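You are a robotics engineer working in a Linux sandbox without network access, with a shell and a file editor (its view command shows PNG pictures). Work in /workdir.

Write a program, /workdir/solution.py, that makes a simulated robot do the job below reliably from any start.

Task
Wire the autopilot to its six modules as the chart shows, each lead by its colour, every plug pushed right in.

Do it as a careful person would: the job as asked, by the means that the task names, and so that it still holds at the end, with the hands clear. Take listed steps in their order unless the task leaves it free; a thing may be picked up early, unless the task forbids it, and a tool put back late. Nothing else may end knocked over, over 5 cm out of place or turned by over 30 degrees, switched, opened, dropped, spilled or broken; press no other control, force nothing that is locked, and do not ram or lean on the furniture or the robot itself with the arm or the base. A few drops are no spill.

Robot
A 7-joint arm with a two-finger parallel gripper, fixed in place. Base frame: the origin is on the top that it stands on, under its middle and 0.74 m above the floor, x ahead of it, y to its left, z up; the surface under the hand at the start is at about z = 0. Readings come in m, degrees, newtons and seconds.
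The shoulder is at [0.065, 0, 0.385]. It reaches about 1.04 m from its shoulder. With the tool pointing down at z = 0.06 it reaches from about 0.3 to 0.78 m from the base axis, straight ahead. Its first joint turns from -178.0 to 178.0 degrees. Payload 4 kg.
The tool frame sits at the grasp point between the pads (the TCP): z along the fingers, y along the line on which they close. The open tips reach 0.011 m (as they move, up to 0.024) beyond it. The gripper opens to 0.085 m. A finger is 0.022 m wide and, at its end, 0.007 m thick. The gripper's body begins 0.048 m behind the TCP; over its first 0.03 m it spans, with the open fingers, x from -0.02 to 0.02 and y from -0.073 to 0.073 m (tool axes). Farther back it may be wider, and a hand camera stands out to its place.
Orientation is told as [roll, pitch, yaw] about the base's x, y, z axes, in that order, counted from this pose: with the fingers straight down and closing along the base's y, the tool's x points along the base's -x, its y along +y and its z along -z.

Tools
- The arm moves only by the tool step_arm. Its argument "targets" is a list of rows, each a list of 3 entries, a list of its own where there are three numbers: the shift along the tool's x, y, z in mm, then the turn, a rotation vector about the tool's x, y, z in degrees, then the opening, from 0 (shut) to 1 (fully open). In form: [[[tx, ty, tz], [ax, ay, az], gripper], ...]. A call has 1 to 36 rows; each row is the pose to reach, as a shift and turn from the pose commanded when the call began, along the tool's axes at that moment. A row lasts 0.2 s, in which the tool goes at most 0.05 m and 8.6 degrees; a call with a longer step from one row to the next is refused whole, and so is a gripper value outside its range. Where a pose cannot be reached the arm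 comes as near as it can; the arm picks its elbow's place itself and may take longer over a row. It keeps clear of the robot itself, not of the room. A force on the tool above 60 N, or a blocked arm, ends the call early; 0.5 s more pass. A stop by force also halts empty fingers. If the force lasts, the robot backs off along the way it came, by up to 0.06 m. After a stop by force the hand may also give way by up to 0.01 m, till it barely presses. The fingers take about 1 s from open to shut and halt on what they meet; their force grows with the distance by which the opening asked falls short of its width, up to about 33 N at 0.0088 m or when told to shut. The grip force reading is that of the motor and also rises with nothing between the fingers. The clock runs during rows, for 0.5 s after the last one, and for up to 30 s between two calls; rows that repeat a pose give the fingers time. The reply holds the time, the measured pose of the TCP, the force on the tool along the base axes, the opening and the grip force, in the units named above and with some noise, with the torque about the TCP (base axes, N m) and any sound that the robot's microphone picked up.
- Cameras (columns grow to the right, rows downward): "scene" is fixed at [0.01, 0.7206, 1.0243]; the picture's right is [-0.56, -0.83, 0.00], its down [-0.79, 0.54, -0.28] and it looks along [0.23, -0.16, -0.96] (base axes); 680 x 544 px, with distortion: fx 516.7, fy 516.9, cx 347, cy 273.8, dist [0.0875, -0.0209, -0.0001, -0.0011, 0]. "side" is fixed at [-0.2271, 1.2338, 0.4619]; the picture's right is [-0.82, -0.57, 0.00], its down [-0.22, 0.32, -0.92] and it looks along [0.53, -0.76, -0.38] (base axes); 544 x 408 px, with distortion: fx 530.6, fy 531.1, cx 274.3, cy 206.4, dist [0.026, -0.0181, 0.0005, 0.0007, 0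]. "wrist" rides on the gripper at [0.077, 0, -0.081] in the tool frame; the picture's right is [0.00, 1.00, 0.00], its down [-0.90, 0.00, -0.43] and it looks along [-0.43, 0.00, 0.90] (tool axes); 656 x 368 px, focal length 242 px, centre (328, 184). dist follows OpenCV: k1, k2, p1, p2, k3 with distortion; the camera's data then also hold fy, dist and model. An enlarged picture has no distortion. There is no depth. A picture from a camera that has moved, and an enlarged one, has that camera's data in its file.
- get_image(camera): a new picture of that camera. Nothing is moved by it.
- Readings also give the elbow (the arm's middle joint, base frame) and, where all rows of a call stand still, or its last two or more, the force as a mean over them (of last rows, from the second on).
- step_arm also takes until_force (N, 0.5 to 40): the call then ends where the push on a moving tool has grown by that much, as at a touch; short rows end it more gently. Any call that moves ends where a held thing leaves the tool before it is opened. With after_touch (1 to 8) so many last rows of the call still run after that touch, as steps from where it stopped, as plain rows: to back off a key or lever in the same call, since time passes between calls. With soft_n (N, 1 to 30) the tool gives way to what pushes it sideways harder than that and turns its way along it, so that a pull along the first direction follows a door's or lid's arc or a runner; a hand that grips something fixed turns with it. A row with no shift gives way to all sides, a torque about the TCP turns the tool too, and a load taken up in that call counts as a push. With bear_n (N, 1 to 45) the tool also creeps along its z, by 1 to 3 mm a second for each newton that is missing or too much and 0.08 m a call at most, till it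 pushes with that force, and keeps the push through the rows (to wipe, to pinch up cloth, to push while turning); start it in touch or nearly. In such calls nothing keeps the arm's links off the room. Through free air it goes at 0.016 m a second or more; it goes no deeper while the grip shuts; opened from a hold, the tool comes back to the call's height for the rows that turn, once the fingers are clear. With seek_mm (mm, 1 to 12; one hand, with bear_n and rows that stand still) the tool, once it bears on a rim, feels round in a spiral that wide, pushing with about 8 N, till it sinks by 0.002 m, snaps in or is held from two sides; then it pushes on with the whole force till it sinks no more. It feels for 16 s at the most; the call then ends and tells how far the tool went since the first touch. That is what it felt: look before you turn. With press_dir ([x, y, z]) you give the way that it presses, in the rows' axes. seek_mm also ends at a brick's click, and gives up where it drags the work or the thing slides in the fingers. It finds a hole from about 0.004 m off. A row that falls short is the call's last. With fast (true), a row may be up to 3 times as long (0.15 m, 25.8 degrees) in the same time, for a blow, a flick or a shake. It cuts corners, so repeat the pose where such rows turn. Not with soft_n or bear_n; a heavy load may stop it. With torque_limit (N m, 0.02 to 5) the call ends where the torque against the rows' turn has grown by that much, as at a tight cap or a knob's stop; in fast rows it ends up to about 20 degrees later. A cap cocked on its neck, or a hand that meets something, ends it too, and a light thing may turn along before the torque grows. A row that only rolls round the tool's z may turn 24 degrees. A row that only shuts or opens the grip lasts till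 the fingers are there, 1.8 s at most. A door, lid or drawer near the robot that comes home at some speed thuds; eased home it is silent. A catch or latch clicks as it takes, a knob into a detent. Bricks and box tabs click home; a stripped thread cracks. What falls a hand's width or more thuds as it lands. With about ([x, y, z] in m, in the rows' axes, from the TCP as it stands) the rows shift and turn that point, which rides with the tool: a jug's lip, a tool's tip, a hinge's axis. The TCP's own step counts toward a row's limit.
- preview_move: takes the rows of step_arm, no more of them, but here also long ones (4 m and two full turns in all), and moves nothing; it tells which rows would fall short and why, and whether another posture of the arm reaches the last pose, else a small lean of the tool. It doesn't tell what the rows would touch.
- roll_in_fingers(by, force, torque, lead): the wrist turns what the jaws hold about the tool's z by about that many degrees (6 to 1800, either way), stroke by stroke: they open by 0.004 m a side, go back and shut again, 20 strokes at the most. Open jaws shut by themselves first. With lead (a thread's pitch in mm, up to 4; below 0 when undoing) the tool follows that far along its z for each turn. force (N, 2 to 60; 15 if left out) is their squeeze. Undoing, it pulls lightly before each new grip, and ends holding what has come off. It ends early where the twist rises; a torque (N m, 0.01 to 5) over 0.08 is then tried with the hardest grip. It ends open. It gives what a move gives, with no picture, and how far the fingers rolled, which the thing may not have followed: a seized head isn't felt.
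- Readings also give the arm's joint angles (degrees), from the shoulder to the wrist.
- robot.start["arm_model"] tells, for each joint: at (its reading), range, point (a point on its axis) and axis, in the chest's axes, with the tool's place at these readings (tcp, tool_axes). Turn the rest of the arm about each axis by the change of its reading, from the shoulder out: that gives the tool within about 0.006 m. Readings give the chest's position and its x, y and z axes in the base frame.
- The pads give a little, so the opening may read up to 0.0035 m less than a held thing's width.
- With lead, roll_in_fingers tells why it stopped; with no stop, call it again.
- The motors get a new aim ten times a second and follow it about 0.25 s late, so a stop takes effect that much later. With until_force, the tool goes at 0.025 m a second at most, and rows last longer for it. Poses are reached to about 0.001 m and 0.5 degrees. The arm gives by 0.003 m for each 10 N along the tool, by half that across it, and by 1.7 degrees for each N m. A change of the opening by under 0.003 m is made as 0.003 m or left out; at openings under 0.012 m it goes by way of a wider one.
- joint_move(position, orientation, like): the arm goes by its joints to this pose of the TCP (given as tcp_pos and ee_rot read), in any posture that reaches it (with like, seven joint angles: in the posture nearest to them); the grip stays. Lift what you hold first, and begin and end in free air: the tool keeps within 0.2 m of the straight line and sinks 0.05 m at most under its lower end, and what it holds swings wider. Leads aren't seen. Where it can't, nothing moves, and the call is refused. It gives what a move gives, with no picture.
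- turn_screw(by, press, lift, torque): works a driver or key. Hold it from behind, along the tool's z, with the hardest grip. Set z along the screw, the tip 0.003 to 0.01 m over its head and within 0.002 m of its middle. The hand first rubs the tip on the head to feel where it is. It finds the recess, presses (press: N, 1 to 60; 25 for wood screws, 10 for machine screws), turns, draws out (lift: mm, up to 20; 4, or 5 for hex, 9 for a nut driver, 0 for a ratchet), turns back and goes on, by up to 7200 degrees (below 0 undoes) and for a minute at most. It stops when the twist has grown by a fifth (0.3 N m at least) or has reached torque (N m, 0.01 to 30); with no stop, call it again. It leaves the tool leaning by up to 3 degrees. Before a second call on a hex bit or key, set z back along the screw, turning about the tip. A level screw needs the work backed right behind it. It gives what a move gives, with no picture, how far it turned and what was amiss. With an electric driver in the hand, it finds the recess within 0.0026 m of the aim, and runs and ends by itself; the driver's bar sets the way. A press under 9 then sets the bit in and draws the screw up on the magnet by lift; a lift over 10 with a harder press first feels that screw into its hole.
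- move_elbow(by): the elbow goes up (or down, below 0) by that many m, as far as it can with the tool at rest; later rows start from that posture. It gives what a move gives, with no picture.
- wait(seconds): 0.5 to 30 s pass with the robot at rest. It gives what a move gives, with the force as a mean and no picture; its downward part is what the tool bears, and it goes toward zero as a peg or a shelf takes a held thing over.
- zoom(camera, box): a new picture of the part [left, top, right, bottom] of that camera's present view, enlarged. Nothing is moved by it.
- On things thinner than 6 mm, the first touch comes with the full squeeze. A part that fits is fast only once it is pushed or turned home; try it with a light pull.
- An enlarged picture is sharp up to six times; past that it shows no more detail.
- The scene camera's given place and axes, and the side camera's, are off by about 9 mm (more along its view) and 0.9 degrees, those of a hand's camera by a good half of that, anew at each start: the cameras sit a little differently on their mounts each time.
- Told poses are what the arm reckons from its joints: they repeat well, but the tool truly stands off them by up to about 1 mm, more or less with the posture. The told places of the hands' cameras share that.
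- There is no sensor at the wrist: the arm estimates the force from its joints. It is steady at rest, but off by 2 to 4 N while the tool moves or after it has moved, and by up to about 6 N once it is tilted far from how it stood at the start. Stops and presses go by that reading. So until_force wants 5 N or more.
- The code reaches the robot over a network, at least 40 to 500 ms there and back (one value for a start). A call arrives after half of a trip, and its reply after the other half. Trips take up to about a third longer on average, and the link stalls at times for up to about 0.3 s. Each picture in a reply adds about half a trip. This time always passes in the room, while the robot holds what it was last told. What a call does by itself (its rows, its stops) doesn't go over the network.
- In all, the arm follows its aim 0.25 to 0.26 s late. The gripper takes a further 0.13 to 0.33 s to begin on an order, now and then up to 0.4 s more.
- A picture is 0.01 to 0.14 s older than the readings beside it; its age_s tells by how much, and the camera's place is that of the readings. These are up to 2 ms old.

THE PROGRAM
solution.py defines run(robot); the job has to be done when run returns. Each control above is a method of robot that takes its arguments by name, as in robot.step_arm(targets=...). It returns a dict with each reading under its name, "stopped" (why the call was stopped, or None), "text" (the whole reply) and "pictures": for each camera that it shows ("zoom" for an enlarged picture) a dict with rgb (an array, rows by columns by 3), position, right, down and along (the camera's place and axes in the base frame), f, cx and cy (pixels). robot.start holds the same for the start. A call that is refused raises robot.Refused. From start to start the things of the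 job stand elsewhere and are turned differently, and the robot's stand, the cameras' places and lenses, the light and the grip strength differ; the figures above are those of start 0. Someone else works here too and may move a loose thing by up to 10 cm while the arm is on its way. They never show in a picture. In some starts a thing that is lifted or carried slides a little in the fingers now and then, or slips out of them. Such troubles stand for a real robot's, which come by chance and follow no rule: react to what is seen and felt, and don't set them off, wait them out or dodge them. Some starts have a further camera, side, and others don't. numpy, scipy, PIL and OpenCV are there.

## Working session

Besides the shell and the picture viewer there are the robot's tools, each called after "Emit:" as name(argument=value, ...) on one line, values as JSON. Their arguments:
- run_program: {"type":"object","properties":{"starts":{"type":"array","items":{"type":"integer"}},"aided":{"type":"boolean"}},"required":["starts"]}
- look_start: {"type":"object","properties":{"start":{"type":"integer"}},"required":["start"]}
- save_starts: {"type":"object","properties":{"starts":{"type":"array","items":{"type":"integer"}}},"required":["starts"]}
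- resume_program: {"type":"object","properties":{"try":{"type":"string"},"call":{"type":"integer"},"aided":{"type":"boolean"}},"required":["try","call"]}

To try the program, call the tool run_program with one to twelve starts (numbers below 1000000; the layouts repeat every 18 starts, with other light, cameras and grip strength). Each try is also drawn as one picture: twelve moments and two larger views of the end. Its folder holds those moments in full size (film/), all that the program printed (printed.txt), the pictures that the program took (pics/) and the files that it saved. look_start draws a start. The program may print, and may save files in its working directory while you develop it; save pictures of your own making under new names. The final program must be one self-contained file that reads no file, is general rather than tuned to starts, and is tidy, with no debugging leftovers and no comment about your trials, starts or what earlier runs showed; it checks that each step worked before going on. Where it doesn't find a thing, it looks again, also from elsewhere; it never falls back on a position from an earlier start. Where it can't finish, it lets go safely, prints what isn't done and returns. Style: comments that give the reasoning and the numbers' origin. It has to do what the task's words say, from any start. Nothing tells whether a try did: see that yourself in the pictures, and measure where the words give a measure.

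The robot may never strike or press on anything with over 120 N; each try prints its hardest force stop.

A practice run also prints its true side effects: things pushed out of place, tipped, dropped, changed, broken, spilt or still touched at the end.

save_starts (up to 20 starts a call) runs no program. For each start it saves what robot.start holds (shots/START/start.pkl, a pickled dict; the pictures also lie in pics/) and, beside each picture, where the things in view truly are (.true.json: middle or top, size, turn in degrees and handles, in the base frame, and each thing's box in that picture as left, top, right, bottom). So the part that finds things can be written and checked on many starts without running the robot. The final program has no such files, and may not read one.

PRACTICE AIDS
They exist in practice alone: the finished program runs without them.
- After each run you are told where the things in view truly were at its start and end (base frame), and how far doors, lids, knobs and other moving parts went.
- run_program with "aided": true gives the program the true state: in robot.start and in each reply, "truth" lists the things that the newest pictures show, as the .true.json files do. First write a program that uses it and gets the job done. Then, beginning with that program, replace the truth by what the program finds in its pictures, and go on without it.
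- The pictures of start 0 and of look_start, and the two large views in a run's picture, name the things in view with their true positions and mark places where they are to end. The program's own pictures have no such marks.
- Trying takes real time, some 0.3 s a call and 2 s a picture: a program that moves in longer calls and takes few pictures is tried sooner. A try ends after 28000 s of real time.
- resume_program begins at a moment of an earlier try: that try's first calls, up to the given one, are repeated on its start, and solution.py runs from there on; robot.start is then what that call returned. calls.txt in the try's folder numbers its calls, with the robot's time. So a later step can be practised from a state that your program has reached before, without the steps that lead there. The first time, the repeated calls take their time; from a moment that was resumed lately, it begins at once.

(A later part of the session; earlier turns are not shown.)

```bash
cd /workdir && cat src/a_core.py
```

```text
"""Wire the autopilot to its six modules as the chart shows.

The wrist camera finds the rig, is calibrated on its sockets and reads the chart. Each
lead is then taken by one plug, draped over the plate and pushed into its port till the
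latch clicks; its other plug follows into the module. Last, every plug is measured in its
socket, and any that stands out is put in again. A step that fails raises Trouble; the
lead is then laid down, and rig and plug are looked for anew.

Lengths are in millimetres and angles in degrees, in the base frame unless told otherwise.
"""
import contextlib
import copy
import itertools

import cv2
import numpy as np
from scipy.optimize import least_squares
from scipy.spatial.transform import Rotation

UP = np.array([0.0, 0.0, 1.0])


class Trouble(Exception):
    """A step did not work; the caller looks again or gives up."""


def vec(*numbers):
    return np.array(numbers, float)


def turn(rotvec):
    return Rotation.from_rotvec(rotvec, degrees=True).as_matrix()


def attitude(heading, lean=(0.0, 0.0)):
    """Axes that point to a heading and are then tipped about a level axis."""
    return turn([lean[0], lean[1], 0.0]) @ turn([0.0, 0.0, heading])


def heading_and_lean(axes):
    hinge = np.cross(UP, axes[:, 2])
    sine = np.linalg.norm(hinge)
    lean = hinge / max(sine, 1e-9) * np.degrees(np.arctan2(sine, axes[2, 2]))
    return bearing((turn(-lean) @ axes)[:, 0]), lean[:2]


def bearing(v):
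    return float(np.degrees(np.arctan2(v[1], v[0])))


def wrap(angle):
    return (angle + 180.0) % 360.0 - 180.0


def ramp(x, zero, one):
    return np.clip((x - zero) / (one - zero), 0.0, 1.0)


class Pose:
    """A place with three axes (the columns of `axes`)."""

    def __init__(self, place, axes):
        self.place, self.axes = np.array(place, float), np.array(axes, float)

    def at(self, points):
        return np.asarray(points, float) @ self.axes.T + self.place

    def local(self, points):
        return (np.asarray(points, float) - self.place) @ self.axes

    def inverse(self):
        return Pose(-self.place @ self.axes, self.axes.T)

    def __mul__(self, other):
        return Pose(self.at(other.place), self.axes @ other.axes)

    def shifted(self, x=0.0, y=0.0, z=0.0):
        return Pose(self.at([x, y, z]), self.axes)

    def raised(self, by):
        return Pose(self.place + by * UP, self.axes)

    @property
    def rotvec(self):
        return Rotation.from_matrix(self.axes).as_rotvec(degrees=True)

    @property
    def heading(self):
        return bearing(self.axes[:, 0])

    @property
    def upright(self):
        return Pose(self.place, attitude(self.heading))

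    @property
    def tilt(self):
        return float(np.degrees(np.arccos(np.clip(self.axes[2, 2], -1, 1))))


# ------------------------------------------------------------------ the arm

# The "hand" frame is the tool frame turned so that x points away from the wrist
# camera and z up along the fingers: with a plug in the grip, x is its nose.
TOOL_IN_HAND = np.diag([-1.0, 1.0, -1.0])
FULL_OPENING = 85.0
TIP = 24.0            # nearly shut finger tips reach this far past the TCP
ROW_DEGREES = 8.0     # just under the 8.6 degrees that a row may turn
MAX_ROWS = 36
GIVE = 0.65           # mm by which the hand yields to each newton across the tool


class Arm:
    def __init__(self, robot):
        self.robot = robot
        self.reading = robot.start
        self.opening = min(FULL_OPENING, self.width)
        self.commanded, self.arrivals = self.pose, 1
        model = robot.start["arm_model"]
        joints = 1000 * np.array(model["point"])
        self.shoulder = 1000 * np.array(robot.start["chest position"]) + joints[1]
        self.hand_length = np.linalg.norm(1000 * np.array(model["tcp"]) - joints[5])
        # 8 mm short of the stretched arm leaves the elbow bent by about 17 degrees.
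        self.span = (np.linalg.norm(joints[3] - joints[1])
                     + np.linalg.norm(joints[5] - joints[3]) - 8.0)

    @property
    def pose(self):
        rpy = Rotation.from_euler("xyz", self.reading["ee_rot"], degrees=True)
        return Pose(1000 * np.array(self.reading["tcp_pos"]), rpy.as_matrix())

    @property
    def width(self):
        return 1000 * self.reading["grip_width"]

    @property
    def force(self):
        return np.array(self.reading.get("mean force", self.reading["contact_force"]))

    def step(self, rows, **options):
        """One call through the hand poses `rows`. False if it was ended early."""
        start = self.commanded
        steps = [start.inverse() * row for row in rows]
        targets = [[(TOOL_IN_HAND @ step.place).tolist(), (TOOL_IN_HAND @ step.rotvec).tolist(),
                    self.opening / FULL_OPENING] for step in steps]
        self.reading = self.robot.step_arm(targets=targets, **options)
        # Rows count from the commanded pose, which no reply gives, so it is reckoned here.
        stopped, miss = self.reading["stopped"], rows[-1].inverse() * self.pose
        if stopped and "row's line" in stopped and len(rows) > 1:
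            k = min(range(1, len(rows)), key=lambda i: np.linalg.norm(rows[i].place - self.pose.place))
            line = rows[k].place - rows[k - 1].place
            share = (self.pose.place - rows[k].place) @ line / max(line @ line, 1e-9)
            self.commanded = Pose(rows[k].place + share * line, rows[k].axes)
        elif stopped:
            self.commanded, self.arrivals = self.pose, 0
        elif np.linalg.norm(self.force) > 4.5:
            self.commanded = rows[-1]
        else:
            # Free arrivals scatter about it by some 0.4 mm and 0.2 degrees: their running
            # mean keeps it true, and starts afresh after one that is far out.
            near = np.linalg.norm(miss.place) < 2.0 and np.linalg.norm(miss.rotvec) < 1.2
            self.arrivals = min(self.arrivals + 1, 5) if near else 1
            self.commanded = rows[-1] * Pose(miss.place / self.arrivals, turn(miss.rotvec / self.arrivals))
        return not stopped

    def grip(self, opening):
        self.opening = opening
        self.step([self.commanded])
        return self.width

    def bear(self, rows, way, **options):
        """Push along `way` through the rows and ease off again. True if something clicked."""
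        sprung = self.step(rows, press_dir=(TOOL_IN_HAND @ (way @ self.commanded.axes)).tolist(), **options)
        heard = str(self.reading.get("heard"))
        if sprung:
            # A push that is stopped takes its load off by itself. Otherwise a search for a hole may
            # leave a sideways load too, which would jam the plug. 3 N is the reading's error.
            load = np.array(self.reading["contact_force"]) * [1, 1, 0]
            back = GIVE * load * (1.0 - 3.0 / max(np.linalg.norm(load), 3.0))
            self.step([Pose(self.commanded.place + back, self.commanded.axes)])
        self.commanded, self.arrivals = self.pose, 0
        return "snap" in heard + str(self.reading.get("heard"))

    def reaches(self, pose):
        wrist = pose.at([0, 0, self.hand_length]) - self.shoulder
        return np.linalg.norm(wrist) <= self.span

    def within_reach(self, pose, about=(0.0, 0.0, 0.0)):
        """A hand pose, leant towards the shoulder about one of its points as far as need be."""
        pivot = pose.at(about)
        out = pivot - self.shoulder
        hinge = vec(out[1], -out[0], 0.0) / np.hypot(out[0], out[1])
        for lean in np.arange(0.0, 50.0, 0.5):
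            leaning = Pose(pivot, turn(lean * hinge) @ pose.axes).shifted(*-np.array(about))
            if self.reaches(leaning):
                break
        return leaning

    def _winding(self, place, heading, near):
        """The heading against the bearing from the shoulder, as the last joint feels it."""
        return near + wrap(heading - bearing(place - self.shoulder) - near)

    def rows(self, goals, pace):
        """Short steps through some poses, turning the way that the last joint allows."""
        start = self.commanded
        place, (heading, lean) = start.place, heading_and_lean(start.axes)
        # The last joint reads about 180 + winding, so windings from -360 to 0 are in
        # its range; the elbow's swing adds some 25 degrees at either end.
        winding = self._winding(place, heading, self.reading["joint angles"][6] - 180.0)
        rows = []
        for goal in goals:
            to_heading, to_lean = heading_and_lean(goal.axes)
            to_winding = self._winding(goal.place, to_heading, winding)
            spare = 20.0 if abs(to_winding - winding) < 60.0 else 0.0
            if not -360.0 - spare < to_winding < spare:
                to_winding = self._winding(goal.place, to_heading, -180.0)
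            swing = to_winding - winding + wrap(
                bearing(goal.place - self.shoulder) - bearing(place - self.shoulder))
            count = int(max(np.linalg.norm(goal.place - place) / pace,
                            np.hypot(swing, np.linalg.norm(to_lean - lean)) / ROW_DEGREES)) + 1
            for t in np.arange(1, count + 1) / count:
                rows.append(Pose(place + t * (goal.place - place),
                                 attitude(heading + t * swing, lean + t * (to_lean - lean))))
            place, heading, lean, winding = goal.place, to_heading, to_lean, to_winding
        return rows

    def move(self, *goals, pace=40.0, opening=None, **options):
        """Go through the poses, `pace` mm a row. False if a force or a block ended it."""
        if opening is not None:
            self.opening = opening
        rows = self.rows(goals, pace)
        while rows:
            # A row's turn is a rotation vector, which is unambiguous below half a turn.
            count = np.cumprod([np.linalg.norm((self.commanded.inverse() * row).rotvec) < 170
                                for row in rows[:MAX_ROWS]]).sum()
            if not self.step(rows[:count], **options):
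                return False
            # A row that falls short ends its call, and the rest of the way with it.
            rows = [] if "out of reach" in self.reading["text"] else rows[count:]
        return True

    def go(self, *goals, **options):
        """A move through free air, which has to arrive."""
        for path, tolerance in ((goals, 2.5), (goals[-1:], 8.0)):
            if not self.move(*path, **options):
                raise Trouble("the arm was stopped: %s" % self.reading["stopped"])
            miss = np.linalg.norm(self.pose.place - goals[-1].place)
            if miss < tolerance:
                return
            if miss > 30.0:
                break    # from so far off, the straight way may not be free
        raise Trouble("the arm fell short of its goal")

    def untwist(self):
        """Go back to the plain posture, high up, if the elbow or the wrist has turned over.

        The arm may do that by itself close to its base; its joints then end too soon.
        """
        _, _, elbow, _, forearm, wrist, _ = self.reading["joint angles"]
        if max(abs(elbow), abs(forearm)) < 100.0 and wrist > -45.0:
            return
        here, out = self.pose, bearing(self.pose.place - self.shoulder)
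        # The swing may dip by 50 mm and stray by 200, so it begins and ends above the chart.
        self.move(here.raised(max(0.0, self.shoulder[2] - here.place[2])))
        place = self.shoulder + attitude(out) @ vec(380.0, 0.0, 30.0)
        self.reading = self.robot.joint_move(position=(place / 1000).tolist(),
                                             orientation=[0.0, 0.0, wrap(out - 90.0)],
                                             like=[out, 10.0, 0.0, 95.0, 0.0, 75.0, 90.0])
        self.commanded, self.arrivals = self.pose, 0


# ------------------------------------------------------------------ pictures

CAMERA = vec(-77.0, 0.0, 81.0)   # the wrist camera in the hand frame


class View:
    """A picture with its camera; `mount` corrects the told place and axes."""

    def __init__(self, picture, mount=None):
        self.rgb = np.asarray(picture["rgb"], np.float32)
        self.told = Pose(1000 * np.array(picture["position"]),
                         np.c_[picture["right"], picture["down"], picture["along"]])
        self.focal = vec(picture["f"], picture.get("fy", picture["f"]))
        self.centre = vec(picture["cx"], picture["cy"])
        self.dist = picture.get("dist")
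        self.mount(np.zeros(6) if mount is None else mount)

    def mount(self, error):
        self.camera = self.told * Pose(error[:3], turn(error[3:]))
        return self

    def project(self, points):
        q = self.camera.local(points)
        xy = q[..., :2] / np.maximum(q[..., 2:], 1e-3)
        if self.dist is not None:
            # Only the radial terms matter here, and they only hold inside the picture.
            r2 = np.minimum((xy ** 2).sum(-1, keepdims=True), 1.5)
            xy = xy * (1 + self.dist[0] * r2 + self.dist[1] * r2 ** 2)
        return xy * self.focal + self.centre

    def shows(self, points, margin=0.0):
        uv, size = self.project(points), self.rgb.shape[1::-1]
        return ((uv >= margin) & (uv <= np.array(size) - 1 - margin)).all(-1)

    def sample(self, points, image=None):
        """The picture at a two-dimensional array of points in the room."""
        uv = np.clip(self.project(points), -1e4, 1e4).astype(np.float32)
        return cv2.remap(self.rgb if image is None else image, uv, None, cv2.INTER_LINEAR)

    def on_level(self, pixel, z):
        """Where the ray of a pixel meets a level plane."""
        ray = self.camera.axes @ vec(*(pixel - self.centre) / self.focal, 1.0)
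        return self.camera.place + ray * (z - self.camera.place[2]) / ray[2]

    def pixels_per_mm(self, point):
        return self.focal[0] / max(self.camera.local(point)[2], 50.0)

    def around(self, point, radius):
        """The part of the picture within some mm of a point; it is quicker to work on."""
        half = int(radius * self.pixels_per_mm(point)) + 8
        u, v = np.clip(self.project(point), 0, self.rgb.shape[1::-1]).astype(int)
        left, top = max(u - half, 0), max(v - half, 0)
        part = copy.copy(self)
        part.rgb, part.centre = self.rgb[top:v + half, left:u + half], self.centre - [left, top]
        return part


def grid(pose, xs, ys):
    """Points of a pose's x-y plane, with x along the columns and y along the rows."""
    x, y = np.meshgrid(xs, ys)
    return pose.at(np.dstack([x, y, np.zeros_like(x)]))


class Eye:
    """The wrist camera, with the error of its mount once that has been measured."""

    def __init__(self, robot, arm):
        self.robot, self.arm = robot, arm
        self.error = np.zeros(6)
        first = View(robot.start["pictures"]["wrist"])
        self.whole = first
        self.in_hand = arm.pose.inverse() * first.told

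    def hand(self, view):
        """The hand's pose for a picture; the camera's data are steadier than the readings."""
        return view.told * self.in_hand.inverse()

    def look(self, camera="wrist"):
        picture = self.robot.get_image(camera=camera)["pictures"][camera]
        return View(picture, self.error if camera == "wrist" else None)

    def zoom(self, point, across):
        """An enlargement about a point, some `across` mm wide there."""
        self.whole.told = self.arm.pose * self.in_hand
        self.whole.mount(self.error)
        size = np.array(self.whole.rgb.shape[1::-1], float)
        share = np.clip(across * self.whole.pixels_per_mm(point) / size[0], 1 / 6, 1.0)
        corner = np.clip(self.whole.project(point) - share * size / 2, 0, size - share * size)
        box = [int(round(v)) for v in (*corner, *(corner + share * size))]
        return View(self.robot.zoom(camera="wrist", box=box)["pictures"]["zoom"], self.error)
```

```bash
cd /workdir && cat src/e_job.py | head -360
```

```text
# ------------------------------------------------------------------ getting about

# Heights are those of the TCP over the sockets.
OVER_ALL = 110.0        # the tips clear the whole rig
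HANGING = 300.0         # a whole lead, 250 mm long, does
ANTENNA = vec(-2.0, 150.0, 48.0)
RIG_SCORE = 0.42        # with its shadows and labels the rig scores 0.55 to 0.8
OPEN = 22.0             # 4 mm of play on either side of a plug, and 3 mm to the next one


class Bench:
    """What is known of the work place, and the ways through it."""

    def __init__(self, robot):
        self.robot = robot
        self.arm = Arm(robot)
        self.eye = Eye(robot, self.arm)
        self.level = SOCKET_HEIGHT
        self.calibrated = False
        self.rig = None
        self.chart = None

    def socket(self, name):
        return self.rig * SOCKETS[name]

    def above(self, place, heading, height):
        """A hand pose over a place, clear of the robot, the antenna and the chart."""
        out = (place - self.arm.shoulder)[:2]
        place = vec(*self.arm.shoulder[:2] + out * max(1.0, 280.0 / np.linalg.norm(out)), 0.0)
        if self.rig is not None and np.hypot(*(self.rig.local(place) - ANTENNA)[:2]) < 70.0:
            height = max(height, ANTENNA[2] + TIP + 10.0)
        if self.chart is not None:
            x, y, _ = self.chart.local(place)
            if x < 300.0 and abs(y) < CHART_HALF_WIDTH + 100.0:
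                # The 45 mm leave room for the camera, if that is turned to the sheet.
                height = max(height, min((x + 45.0) / np.tan(np.radians(CHART_LEAN)), CHART_TOP + 45.0))
        return self.arm.within_reach(Pose(place + (self.level + height) * UP, attitude(heading)))

    def travel(self, goal, opening=OPEN):
        """Up, across and down, with an empty hand."""
        self.arm.untwist()
        here = self.arm.pose
        heights = [max(pose.place[2] - self.level, OVER_ALL) for pose in (here, goal)]
        path = [self.above(here.place, here.heading, heights[0])]
        if np.linalg.norm(goal.place - here.place) > 400.0:
            # Half way the straight line might pass too near the robot.
            path.append(self.above((here.place + goal.place) / 2, goal.heading, max(heights)))
        path.append(self.above(goal.place, goal.heading, heights[1]))
        self.arm.go(*path, goal, opening=opening)

    def over_rig(self, x, y, height, heading=0.0):
        return self.above(self.rig.at([x, y, 0]), self.rig.heading + heading, height)

    def rig_guesses(self):
        """Where the rig may be: where it was, or where the cameras show it from here or all round."""
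        if self.rig is not None:
            yield self.rig
        for about in (None, 20, 60, 100, -20, -60):
            if about is not None:
                # High up and near the robot, neither the chart nor a wall is in the way. Pointing
                # straight out, the hand would be at the end of its last joint's range.
                place = self.arm.shoulder + attitude(about) @ vec(330, 0, 0)
                with contextlib.suppress(Trouble):
                    self.travel(self.above(place, about - 40.0, 380.0))
            guess, score = search_rig([self.eye.look("scene"), self.eye.look()], SCENE_LOOKS,
                                      vec(300, 0, 0), 700, np.arange(0, 360, 4), 6.0)
            log("guess", pr(guess), score)  # DBG
            if score > RIG_SCORE:
                yield guess

    def find_rig(self):
        for guess in self.rig_guesses():
            # At this height the tips also clear the chart.
            self.travel(self.above(guess.at([-20, 0, 0]), guess.heading, CHART_TOP + 45.0))
            rig, score = search_rig([self.eye.look()], RIG_LOOKS, guess.place, 150,
                                    guess.heading + np.arange(-30, 31), 3.0)
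            log("coarse", pr(rig), score)  # DBG
            if score < RIG_SCORE:
                continue
            # This search is good to some 10 mm and 4 degrees; within that a known pose is the better one.
            known = (self.calibrated and np.linalg.norm((rig.place - self.rig.place)[:2]) < 13.0
                     and abs(wrap(rig.heading - self.rig.heading)) < 5.0)
            if not known:
                self.rig = Pose([*rig.place[:2], self.level], rig.axes)
            if self.survey() or known:
                return
        raise Trouble("the rig is nowhere to be seen")

    def survey(self):
        """Measure the rig by its sockets and, the first time, the camera's mount with it.

        Near and far pictures part the mount's turn from its shift, wide apart ones give
        its roll, and a quarter turn of the hand parts it from the rig's own place.
        """
        side = 1 if self.arm.reading["joint angles"][6] < 0 else -1
        shots = []
        for x, y, height, heading, middle in ((30, 0, 220, 0, (87, 0)), (90, 75, 75, 0, (87, 40)),
                                              (90, -75, 75, 0, (87, -40)), (15, 0, 60, 0, (87, 0)),
                                              (-10, 95 * side, 85, 90 * side, (-10, 117 * side))):
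            self.arm.go(self.over_rig(x, y, height, heading), opening=45.0)
            view = self.eye.zoom(self.rig.at([*middle, 0]), 200)
            # Only while all six ports are empty does their count tell which is which.
            asides = [0] if self.calibrated else [0, -10, 10]
            seen = sightings(view, self.rig, SEARCH) if shots else first_sightings(view, self.rig, asides)
            if not (shots or self.calibrated or len(seen) >= 4):
                return False    # the hand goes no lower over something that may not be the rig
            if seen:
                shots.append((view, seen))
                if self.calibrated:
                    self.rig = readjust(self.rig, lambda rig: [
                        misfit(shot, rig.at([SOCKETS[name].place]), pixel)
                        for shot, pixels in shots for name, pixel in pixels.items()])
                else:
                    self.rig, self.eye.error = adjust(shots, self.rig, self.eye.error)
            log(list(seen), pr(self.rig), self.eye.error)  # DBG
        if self.calibrated:
            return bool(shots)
        if len(shots) < 4 or shots[-1][0] is not view:
            return False
        self.level = self.feel_plate() - PLATE_Z
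        self.rig, self.eye.error = adjust(shots, self.rig, self.eye.error, self.level)
        # The fingers' seam ties the camera to the grip, sideways, where it matters most.
        self.arm.grip(0.0)
        view = self.eye.zoom(self.arm.pose.at(SEAM), 50)
        hand = self.eye.hand(view)
        pixel = find_seam(view, hand)
        dump("seam", view=vd(view), hand=pd(hand), read=pd(self.arm.pose))  # DBG
        log("seam", pixel is not None and misfit(view, hand.at(SEAM)[None], pixel), self.eye.error)  # DBG
        if pixel is not None:
            self.rig, self.eye.error = adjust(shots, self.rig, self.eye.error, self.level,
                                              (view, hand.at(SEAM), pixel))
        log("rig", pr(self.rig), self.eye.error, self.level)  # DBG
        self.calibrated = True
        return True

    def feel_plate(self):
        """The plate's height by touch, which pictures give only to a centimetre or two."""
        over = Pose(self.rig.at([0, 0, PLATE_Z + TIP + 30]), attitude(self.arm.pose.heading))
        self.arm.go(over.raised(50), over, opening=20.0)
        if self.arm.move(over.raised(-60), pace=1.0, until_force=5):
            raise Trouble("the plate was not felt")
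        height = self.arm.pose.place[2] - TIP
        self.arm.go(over.raised(20))
        return height

    def read_wiring(self):
        middle = 0.0
        for x, y, height in ((170, 0, 320), (150, 0, 340), (140, 60, 350), (140, -60, 350), (90, 0, 400)):
            self.travel(self.over_rig(x, middle + y, height), opening=FULL_OPENING)
            view = self.eye.look()
            foot = find_chart(view, self.rig)
            wiring = read_chart(view, foot)
            log("chart", pr(self.rig.inverse() * foot), wiring and list(wiring.values()))  # DBG
            dump("chart", view=vd(view), rig=pd(self.rig))  # DBG
            if wiring:
                self.chart = foot
                return wiring
            # A finger may hide a square; from before the sheet's middle they all show between the fingers.
            middle = self.rig.local(foot.place)[1]
        raise Trouble("the chart can't be read")


# ------------------------------------------------------------------ the job

# The plug in the hand's frame. The tips stay 1.3 mm above its underside, and the
# fingers' front edge 4 mm behind the body's, clear of the socket.
GRIP = Pose([5.0, 0.0, -20.3], np.eye(3))
PINCH = Pose([22.0, 0.0, -20.0], np.eye(3))   # the same when held by the cable behind its cone
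PUSH = 16.0             # newtons: the latch takes about 11, and the plate slides from about 25
LOW = 45.0              # a height at which a held plug clears the modules
IN_SIGHT = [-36, 0, 22]  # with the nose here, the camera sees its socket just beyond it
SKEW = 12.0             # at a greater lean the higher finger catches only half of a plug's side
SURE = 0.42             # in an enlargement a plug's likeness is up to 0.7, pale plate's up to 0.4
SPAN = 239.0            # from plug to plug of a lead that lies straight


class Later(Exception):
    """This lead is better left till the others are done."""


def inward(name):
    """1 if the middle of the plate is to a socket's left, else -1."""
    return np.sign(SOCKETS[name].local([0, 0, 0])[1])


class Job(Bench):
    def __init__(self, robot):
        super().__init__(robot)
        self.wiring = {}      # socket -> the colour that belongs in it
        self.seated = set()   # sockets whose plug is home
        self.lying = {}       # colour -> where a loose plug of it was left
        self.missed = []      # places at which a plug could not be gripped
        self.held = None      # the pose of the plug in the hand
        self.patient = True   # whether leads beyond reach are left for later

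    def home(self, name):
        """The pose of a plug that is right in."""
        return self.socket(name).shifted(-BODY[0])

    def begun(self, name, plug):
        """Whether a plug's nose is in a socket."""
        x, y, z = self.socket(name).local(plug.at([NOSE_TIP, 0, 0]))
        return 1.0 < x < 10.0 and np.hypot(y, z) < 3.0

    def in_socket(self, plug):
        return any(self.begun(name, plug) for name in SOCKETS)

    def on_plate(self, points):
        x, y, _ = np.moveaxis(self.rig.local(points), -1, 0)
        return (abs(x - 20) < 115) & (abs(y) < 165)

    def parking(self, colour):
        """Where a lead's free end is laid: on the mat behind the plate, in reach of its port."""
        port = next(name for name in PORTS if self.wiring[name] == colour)
        return self.socket(port) * Pose([-220, 88 * inward(port), 0], attitude(180 - 33 * inward(port)))

    # ---- finding a plug

    def spot(self, view, colour, place, half):
        """Plugs in a picture, on the mat or the plate and outside what stands there."""
        steps = np.arange(-half, half, 1.25)
        points = grid(Pose(place, np.eye(3)), steps, steps)
        points[..., 2] = self.level + np.where(self.on_plate(points), PLATE_Z, MAT_Z) + 2 * BODY[2]
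        x, y, _ = np.moveaxis(self.rig.local(points), -1, 0)
        taken = (abs(x - 110) < 28) & (abs(y) < 96) | (abs(x + 10) < 80) & (abs(abs(y) - 139) < 26)
        # The mat, and the 130 mm round it to which a lead may have been moved or may reach.
        taken |= (abs(x + 35) > 295) | (abs(y) > 480)
        x, y, _ = np.moveaxis(self.chart.local(points), -1, 0)
        taken |= (x > -10) & (abs(y) < CHART_HALF_WIDTH + 10)
        for name in self.seated:
            if self.wiring[name] == colour:
                taken |= np.linalg.norm((points - self.home(name).place)[..., :2], axis=-1) < 13
        found = spot_plugs(view, colour, points, ~taken)
        log("spot", colour, half, [(round(s, 2), pr(self.rig.inverse() * p).round()) for s, p in found if s > 0.1])  # DBG
        dump("spot", view=vd(view), colour=colour, place=place, half=half, rig=pd(self.rig), chart=pd(self.chart), seated=set(self.seated))  # DBG
        return found

    def spot_near(self, colour, place, across):
        place = vec(*place[:2], self.level + MAT_Z + BODY[2])
        found = self.spot(self.eye.zoom(place, across), colour, place, across / 2)
        return [(score, plug) for score, plug in found if score > 0.25]

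    def misses(self, plug):
        return sum(np.linalg.norm(plug.place - place) < 15.0 for place in self.missed)

    def awkwardness(self, plug):
        """Leaning the hand is bad, and so is crowding the rig, the robot or the chart."""
        out = np.linalg.norm((plug.place - self.arm.shoulder)[:2])
        x, y, _ = self.chart.local(plug.place)
        by_chart = max(0.0, x + 45.0) if abs(y) < CHART_HALF_WIDTH + 100.0 else 0.0
        return (max(0.0, out - 700.0) ** 2 / 50 + 3 * max(0.0, 330.0 - out) + 5 * by_chart
                + 30 * self.on_plate(plug.place) + 3 * max(0.0, plug.tilt - 12.0)
                + 100 * self.misses(plug) + 0.03 * abs(wrap(plug.heading - self.rig.heading)))

    def overview(self, colour, middle, count):
        """Plugs that show in the wide picture and again in an enlargement, till `count` are sure."""
        places = [plug.place for score, plug in self.spot(self.eye.look(), colour, middle, 480)
                  if score > 0.1]
        found = []
        while places and sum(score > SURE for score, _ in found) < count:
            for score, plug in self.spot_near(colour, places.pop(0), 150):
                if all(np.linalg.norm(plug.place - seen.place) > 10 for _, seen in found):
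                    found.append((score, plug))
                    if score > SURE:
                        # A pale plug may be lost in the wide picture; its partner points to it.
                        places.insert(0, plug.at([-SPAN, 0, 0]))
        return found

    def hints(self, colour, count):
        """Poses at which loose plugs of a colour are seen; there are `count` of them."""
        left = self.lying.pop(colour, None)
        if left is not None and self.in_socket(left):
            yield left
        if left is not None:
            self.travel(self.above(left.at([40, 0, 0]), left.heading, OVER_ALL))
            yield from (plug for _, plug in self.spot_near(colour, left.place, 260)[:1])
        costs = {}
        for x, y, heading in ((-20, 0, 0), (-90, 0, 0), (0, 220, 0), (0, -220, 0), (-100, 0, 180)):
            self.travel(self.over_rig(x, y, 250.0, heading))
            found = self.overview(colour, self.rig.at([x, y, 0]), count)
            new = {plug: self.awkwardness(plug) + 1000 * max(0.0, SURE - score) for score, plug in found}
            # An awkward or unsure one waits till a better one has been sought everywhere.
            all_seen = sum(score > SURE for score, _ in found) >= count
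            for rank, plug in enumerate(sorted(new, key=new.get)):
                if new[plug] < 100.0 or all_seen and rank == 0:
                    yield plug
                else:
                    costs[plug] = new[plug]
        yield from sorted(costs, key=costs.get)

    def measure(self, colour, guess):
        """A plug's exact pose from two close pictures, or None; a third may stand in for one."""
        poses = [self.above(guess.upright.at([10, side, 0]), guess.heading, 55.0) for side in (55, -55, 0)]
        poses[:2] = sorted(poses[:2], key=lambda pose: np.linalg.norm(pose.place - self.arm.pose.place))
        views, plug = [], None
        for pose, go in zip(poses, (self.travel, self.arm.go, self.arm.go)):
            if plug is None:
                go(pose)
                views.append(self.eye.zoom(guess.place, 80))
                if len(views) > 1:
                    plug = triangulate_plug(views, guess, colour, self.in_socket(guess))
        dump("plug", views=[vd(v) for v in views], colour=colour, guess=pd(guess), plug=pd(plug or guess))  # DBG
        if plug is None:
            return None
        log("plug", colour, pr(self.rig.inverse() * plug), plug.tilt)  # DBG
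        # The pictures give its height to about 1 mm; what it rests on gives it better.
        ray = plug.place - np.mean([view.camera.place for view in views], 0)
        for ground in (self.level + MAT_Z, self.level + PLATE_Z):
            if abs(ground - underside(plug)) < 2.2:
                return Pose(plug.place + ray * (ground - underside(plug)) / ray[2], plug.axes)
        return plug

    def locate(self, colour, count):
        for hint in self.hints(colour, count):
            plug = self.measure(colour, hint)
            if plug is not None and not any(self.begun(name, plug) for name in self.seated):
                return plug
        raise Trouble("no loose %s plug is to be seen" % colour)

    # ---- taking and leaving a plug

    def grounded(self, hand, width, ground):
        """A hand pose, drawn back so that no finger tip at that width is under the ground."""
        lowest = min(hand.at([x, y * (width / 2 + 7), -TIP])[2] for x in (-11, 11) for y in (-1, 1))
        return hand.shifted(z=max(0.0, ground - lowest) / hand.axes[2, 2])

    def close_on(self, plug, hand, opening, expected):
        """Lower the open fingers to a pose by a plug and shut them: the width and pose held.

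        A leaning hand meets the ground with one finger first. The arm's give keeps that one
        down as it closes, with 1.5 mm to spare at the width expected, so that the other one
        is as low as it can be. Where something stops the fingers sooner, they shut there.
        """
        arm = self.arm
        hand = self.grounded(hand, expected, underside(plug) - 1.5)
        self.missed.append(plug.place)
        arm.go(hand.shifted(z=50), hand.shifted(z=22), opening=opening, pace=25.0)
        if arm.move(hand.shifted(z=3), pace=4.0, until_force=8):
            arm.move(hand, pace=3.0)
        elif hand.local(arm.pose.place)[2] > 6.0:
            raise Trouble("there is no room for the fingers beside the plug")
        held = arm.pose.inverse() * plug
        width = arm.grip(0.0)
        log("grip", width, "lean", hand.tilt, pr(held), arm.force)  # DBG
        return width, Pose(held.place * [1, 0, 1], turn(held.rotvec * [1, 1, 0]))

    def gripping(self, plug):
        """The hand's pose for a plug; on the plate the tips stay above the cables there."""
        held = GRIP.raised(-2.0 * self.on_plate(plug.place))
        return self.arm.within_reach(plug * held.inverse(), held.place)

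    def skew(self, plug):
        """By how much the hand has to lean against a plug to reach it."""
        return (plug.inverse() * self.gripping(plug)).tilt

    def pick(self, plug):
        """Grip a plug by its sides."""
        width, held = self.close_on(plug, self.gripping(plug), OPEN, 2 * BODY[1])
```

```bash
cd /workdir && cat src/e_job.py | tail -n +361
```

```text
        # A leaning hand turns the 14 mm body only about half way square to its pads, so that
        # it reads up to 2 mm wider.
        if not 12.0 < width < 16.5:
            raise Trouble("the fingers did not close on the plug's sides")
        self.held, self.missed = Pose(held.place, turn(held.rotvec * [0.5, 1, 1])), []

    def pinch(self, plug):
        """Grip a plug by its cable. That works at any roll, but kinks the cable: a last resort."""
        cable = Pose(plug.at([-PINCH.place[0], 0, 0]), attitude(plug.heading))
        hand = self.arm.within_reach(cable.raised(-PINCH.place[2] - 1.0), [0, 0, PINCH.place[2]])
        width, held = self.close_on(plug, hand, 14.0, 0.0)
        # The pads sink round the cable, which then reads 1.1 to 2.4 mm.
        if not 0.6 < width < 7.0:
            raise Trouble("the fingers did not close on the cable")
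        self.held, self.missed = Pose(PINCH.place, held.axes), []

    def tip_over(self, plug):
        """Topple a plug that lies on its side, with a finger that rises as it sweeps across."""
        hand = plug.upright.raised(underside(plug) + BODY[1] + TIP - plug.place[2])
        side = -1 if plug.axes[:, 2] @ hand.axes[:, 1] > 0 else 1
        self.missed.append(plug.place)
        self.arm.go(hand.raised(40), hand.raised(15), opening=OPEN, pace=25.0)
        if self.arm.move(hand, pace=4.0, until_force=8):
            self.arm.move(hand.shifted(0, 19 * side, 6), pace=3.0, until_force=8)

    def rake_in(self, plug):
        """Draw a plug nearer with the shut fingers, till the hand need lean only a little."""
        out = attitude(bearing(plug.place - self.arm.shoulder))[:, 0]
        # Over 60 mm at a stroke, the cable would pull the plug off the fingers' face.
        for way in range(20, 61, 5):
            if self.skew(Pose(plug.place - way * out, plug.axes)) < SKEW - 4.0:
                break
        # The tips touch the plug 15 mm from its middle, and are set down 12 mm farther out.
        start, end = (Pose(plug.at([-8, 0, 0]) + off * out + (TIP - BODY[2]) * UP, attitude(plug.heading))
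                      for off in (27.0, 15.0 - way))
        start, end = (self.grounded(self.arm.within_reach(hand, [0, 0, -TIP]), 0.0, underside(plug) + 1.0)
                      for hand in (start, end))
        self.missed.append(plug.place)
        self.arm.go(start.shifted(z=50), start.shifted(z=20), opening=0.0, pace=25.0)
        if self.arm.move(start, pace=4.0, until_force=8):
            self.arm.move(end, pace=5.0, until_force=12)

    def way_to_take(self, plug):
        """The best way of dealing with a loose plug that has not just failed."""
        on_plate = self.on_plate(plug.place)
        if plug.tilt > (28.0 if on_plate else 40.0):
            # Following the plug, the gripper's knuckles would come down on the modules.
            has_room = not on_plate and self.arm.reaches(plug.upright.raised(TIP))
            ways = [self.tip_over, self.pinch] if has_room else [self.pinch]
        elif self.skew(plug) > SKEW:
            # Leaning by over 23 degrees, the higher finger passes over a cable too.
            ways = [self.rake_in, self.pinch] if self.skew(plug) < 23.0 else [self.rake_in]
        else:
            ways = [self.pick, self.pinch]
        return ways[self.misses(plug) % len(ways)]

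    def let_go(self):
        self.held = None
        self.arm.grip(max(OPEN, self.arm.width + 4.0))
        here = self.arm.pose
        self.arm.move(here.shifted(z=12), here.shifted(z=45), pace=15.0)

    def put_down(self, colour, alone):
        """Lay down whatever is held, so that the lead can be taken up afresh from the free mat.

        A loose lead has its other end there already; else this end is carried there.
        """
        arm = self.arm
        if self.held is not None:
            self.lying[colour] = arm.pose * self.held
        if self.held is not None and arm.width > 0.6 and not self.in_socket(self.lying[colour]):
            self.lying[colour] = parking = self.parking(colour)
            here = arm.pose
            low = self.above(here.place, here.heading, LOW)
            arm.move(low, pace=15.0)
            if not alone:
                low = self.above(parking.at([-self.held.place[0], 0, 0]), parking.heading, LOW)
                arm.move(low, pace=5.0, until_force=12)
            arm.move(arm.commanded.raised(TABLE_Z + TIP - LOW), pace=4.0, until_force=5)
        self.let_go()

    # ---- carrying and plugging

    def nose(self, name):
        """Where the held plug's tip is in a socket's frame; at home x is 7 mm."""
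        return self.socket(name).local((self.arm.pose * self.held).at([NOSE_TIP, 0, 0]))

    def aimed(self, name, nose, pitch=0.0):
        """The hand's pose that puts the tip there, in line with the socket or pitched down."""
        tip = self.held.shifted(NOSE_TIP)
        hand = self.socket(name) * Pose(nose, turn([0, pitch, 0])) * tip.inverse()
        return self.arm.within_reach(hand, tip.place)

    def drape(self, end, slant):
        """Lift a whole lead and take the hand to `end` with the lead trailing at a slant behind it."""
        here = self.arm.pose
        # Moving back over the lead while rising peels it off without dragging it.
        self.arm.go(*(self.above(here.at([-back, 0, 0]), here.heading, height)
                      for back, height in ((5, 40), (30, 110), (90, 200), (130, HANGING))), pace=30.0)
        # The far plug is set down and then drawn forward, which topples it flat. It hangs
        # turned by as much as the held one is rolled, so the hand turns that much back.
        line = Pose(end.place, attitude(end.heading + slant))
        path = [self.above(line.at([-back, 0, 0]), line.heading - self.held.rotvec[0], height)
                for back, height in ((170, HANGING), (170, 225), (120, 185), (60, 135), (18, 95))]
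        self.arm.go(path[0], pace=30.0)
        self.arm.go(*path[1:], end, pace=14.0)

    def bring_lead(self, name):
        """Carry a whole lead to a port so that its far end comes to lie behind the plate."""
        # To the socket's inner side neither fingers nor cable hide it from the camera. The
        # slant keeps the far plug on the mat, which is too short for the lead straight behind.
        side = inward(name)
        self.drape(self.socket(name).shifted(-7 - self.held.place[0], 24 * side, 80), -20 * side)

    def lay_out(self, name):
        """Carry a whole lead to lie along the strip of mat behind the plate."""
        self.drape(self.over_rig(-125, -130 * inward(name), 80.0, -90 * inward(name)), 0.0)

    def bring_end(self, name, other):
        """Carry the free end of a lead so that the slack ends up behind the plug."""
        here, socket, anchor = self.arm.pose, self.socket(name), self.socket(other).at([-20, 0, 0])
        # Of the 212 mm of cable, the more is to spare, the longer the straight run-up.
        spare = 200.0 - np.linalg.norm(socket.at([-20, 0, 0]) - anchor)
        run_up = socket.at([-NOSE_TIP - 25.0 - 0.6 * spare, 0, 0])
        self.arm.go(self.above(here.place + 0.03 * (anchor - here.place), here.heading, 25.0),
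                    self.above(here.place + 0.08 * (anchor - here.place), here.heading, LOW),
                    self.above(here.place + 0.4 * (run_up - here.place), socket.heading, LOW),
                    self.above(run_up, socket.heading, LOW),
                    self.aimed(name, IN_SIGHT), pace=18.0)

    def check_grip(self):
        """Look how the plug sits in the fingers now."""
        view = self.eye.zoom((self.arm.pose * self.held).at([3, 0, 0]), 70)
        hand = self.eye.hand(view)
        plug, support = fit_held_plug(view, hand * self.held)
        now = hand.inverse() * plug
        log("held", "w", self.arm.width, pr(self.held), "->", pr(now), support)  # DBG
        dump("held", view=vd(view), hand=pd(hand), held=pd(self.held), plug=pd(plug))  # DBG
        if self.arm.width < 12.0:
            raise Trouble("the plug has slipped out")
        roll, pitch, _ = now.rotvec
        # Farther back, or pitched more, the fingers would meet the socket before the plug is home.
        if not 1.5 < now.place[0] < 11.0 or abs(pitch) > 10.0:
            raise Trouble("the plug has slid in the fingers")
        # A rolled plug may turn square under the push. The socket allows 5 degrees either
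        # way, so half the roll suits both cases. A small pitch is within the picture's error.
        self.held = Pose(now.place, turn([roll / 2, pitch * (abs(pitch) > 4.5), 0.0]))

    def check_socket(self, name):
        """Look where the socket is now: the plate is loose, and creeps under the pushes."""
        here = self.arm.commanded
        # The plug's nose, a finger or the cable may be in the line of sight.
        for back, aside in ((0, 0), (6, 0), (3, 8), (3, -8)):
            if back:
                self.arm.go(here.shifted(-back, aside))
            view = self.eye.zoom(self.socket(name).place, 110)
            shifts = {other: view.on_level(pixel, self.level) - self.socket(other).place
                      for other, pixel in sightings(view, self.rig, 7.0).items()}
            dump("aim", view=vd(view), name=name, rig=pd(self.rig))  # DBG
            log("   shifts", name, {k: (v @ self.socket(name).axes)[:2] for k, v in shifts.items()})  # DBG
            if shifts:
                shift = shifts.get(name, np.median(list(shifts.values()), 0))
                self.rig = Pose(self.rig.place + shift, self.rig.axes)
                return True
        return False

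    def push(self, name, pitch):
        """Push the held plug home. Only the latch's click counts as proof."""
        arm, way = self.arm, self.socket(name).axes[:, 0]
        def report(*a): log("push", name, *a, pr(self.socket(name).inverse() * arm.pose * self.held.shifted(NOSE_TIP)), arm.force @ self.socket(name).axes, arm.width)  # DBG
        arm.go(self.aimed(name, [-9, 0, min(0.7 * self.nose(name)[2], 28.0)]),
               self.aimed(name, [-5, 0, 5], pitch), pace=12.0)
        arm.go(self.aimed(name, [-3, 0, 0], pitch), pace=4.0)
        clicked = arm.bear([arm.commanded] * 3, way, bear_n=PUSH, seek_mm=5)
        report("seek", pitch, clicked)  # DBG
        # A plug that has wedged part way in comes free when it is rocked.
        for pitch in (-2.5, -5.5, 1.5, -8.5):
            if clicked or self.nose(name)[0] < 2.0 or arm.width < 12.0:
                break
            rows = arm.rows([self.aimed(name, self.nose(name), pitch)], 5.0)
            clicked = arm.bear(rows + rows[-1:] * 10, way, bear_n=PUSH)
            report("rock", pitch, clicked)  # DBG
        return clicked

    def draw_back(self, name):
        """Take the held plug out of a socket; even the latch lets go at about 8 N."""
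        _, y, z = nose = self.nose(name)
        out = self.aimed(name, [-4, y, z])
        self.arm.move(self.aimed(name, nose, -1.0), out, pace=2.0, until_force=20)
        if self.nose(name)[0] > -2.5:
            # What was left of a push has taken up some of the way.
            self.arm.move(out, pace=2.0, until_force=20)
        # It rises at once: farther back the fingers would hook a neighbour's cable.
        if self.nose(name)[0] > -1.0 or not self.arm.move(self.aimed(name, [-5, 0, IN_SIGHT[2]]),
                                                          pace=4.0, until_force=10):
            raise Trouble("the plug is stuck in " + name)
        self.arm.go(self.aimed(name, IN_SIGHT), pace=18.0)

    def insert(self, name, trust_rig):
        # In feeling for the hole the hand gives way and tips nose down by some 4 degrees,
        # which would wedge the plug, so it starts that much up.
        for pitch in (-4.5, -7.0, -2.0):
            self.check_grip()
            if not self.check_socket(name) and not trust_rig:
                raise Trouble("the socket is not to be seen")
            if self.push(name, pitch):
                return
            self.draw_back(name)
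        raise Trouble("the plug does not click into " + name)

    def connect(self, name, other, trust_rig):
        """Put a plug into one socket; `other` is the one for the lead's other end."""
        colour, alone = self.wiring[name], other not in self.seated
        plug = self.locate(colour, 2 if alone else 1)
        if self.begun(other, plug):
            name = other
        if self.begun(name, plug):
            self.pick(plug)
            self.draw_back(name)
        else:
            take = self.way_to_take(plug)
            if take == self.rake_in and alone and self.patient:
                raise Later
            take(plug)
            if take != self.pick:
                if self.held is None:
                    self.lying[colour] = plug.upright
                elif alone:
                    self.lay_out(name)
                raise Trouble("the plug lies awkwardly, so it is laid afresh first")
            if alone:
                self.bring_lead(name)
            else:
                self.bring_end(name, other)
        self.insert(name, trust_rig)
        self.seated.add(name)
        self.let_go()
        if alone:
            self.lying[colour] = self.parking(colour)

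    def wire(self, name, other):
        for attempt in range(8):
            if name in self.seated:
                break
            try:
                # After a mishap the rig has just been found again, so a hidden socket is no bar.
                self.connect(name, other, trust_rig=attempt > 0)
            except Later:
                break
            except (Trouble, self.robot.Refused) as trouble:
                print("%s: %s" % (name, trouble))
                log("TROUBLE", name, trouble)  # DBG
                self.put_down(self.wiring[name], other not in self.seated)
                self.find_rig()
                dump("trouble", view=vd(self.eye.look()), name=name, rig=pd(self.rig))  # DBG
        return name in self.seated

    def leads(self):
        """Pairs of port and module. Those far apart come first: their cables lie flat and
        out of the way, while near pairs leave a wide loop on the plate."""
        pairs = [(port, module) for port in PORTS for module in MODULES
                 if self.wiring[port] == self.wiring[module]]
        return sorted(pairs, key=lambda ends: -np.linalg.norm(SOCKETS[ends[0]].local(SOCKETS[ends[1]].place)))

    def inspect(self):
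        """Measure each plug again, as a snagged cable may have drawn it out."""
        plugs = {}
        # Round the plate: along the left modules, the ports and the right modules.
        for name in sorted(self.seated, key=lambda name: -bearing(SOCKETS[name].place)):
            home = self.home(name)
            plug = self.measure(self.wiring[name], home)
            log("inspect", name, plug and pr(home.inverse() * plug))  # DBG
            if plug is not None:
                plugs[name] = plug
                continue
            # It is either hidden by cables or gone; then its socket shows empty.
            self.travel(self.above(home.place, home.heading, 80.0))
            if find_socket(self.eye.zoom(home.place, 110), self.socket(name), 7.0) is not None:
                self.seated.remove(name)
        if plugs:
            # What they have in common is the plate's creep.
            self.rig = readjust(self.rig, lambda rig: [
                (rig * SOCKETS[name]).shifted(-BODY[0]).local(plug.place)[:2]
                for name, plug in plugs.items()])
        for name, plug in plugs.items():
            # The measurements scatter by 0.5 mm.
            if self.home(name).local(plug.place)[0] < -1.3:
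                self.seated.remove(name)
                self.lying[self.wiring[name]] = plug
        log("depths", [self.home(name).local(plug.place)[0] for name, plug in plugs.items()], len(self.seated))  # DBG

    def wire_leads(self):
        for port, module in self.leads():
            if self.wire(port, module):
                self.wire(module, port)

    def wire_all(self):
        self.wire_leads()
        # The leads that lay before those out of reach are now out of the rake's way.
        self.patient = False
        for _ in range(3):
            self.wire_leads()
            self.inspect()
            if len(self.seated) == len(SOCKETS):
                break
        self.travel(self.over_rig(10, 0, 200.0))


def run(robot):
    job = Job(robot)
    hook(job)  # DBG
    try:
        job.find_rig()
        job.wiring = job.read_wiring()
        job.wire_all()
    except (Trouble, robot.Refused) as trouble:
        print("Giving up:", trouble)
        job.let_go()
    missing = [name for name in SOCKETS if name not in job.seated]
    print("Not plugged in: " + ", ".join(missing) if missing else "All twelve plugs are home.")
```

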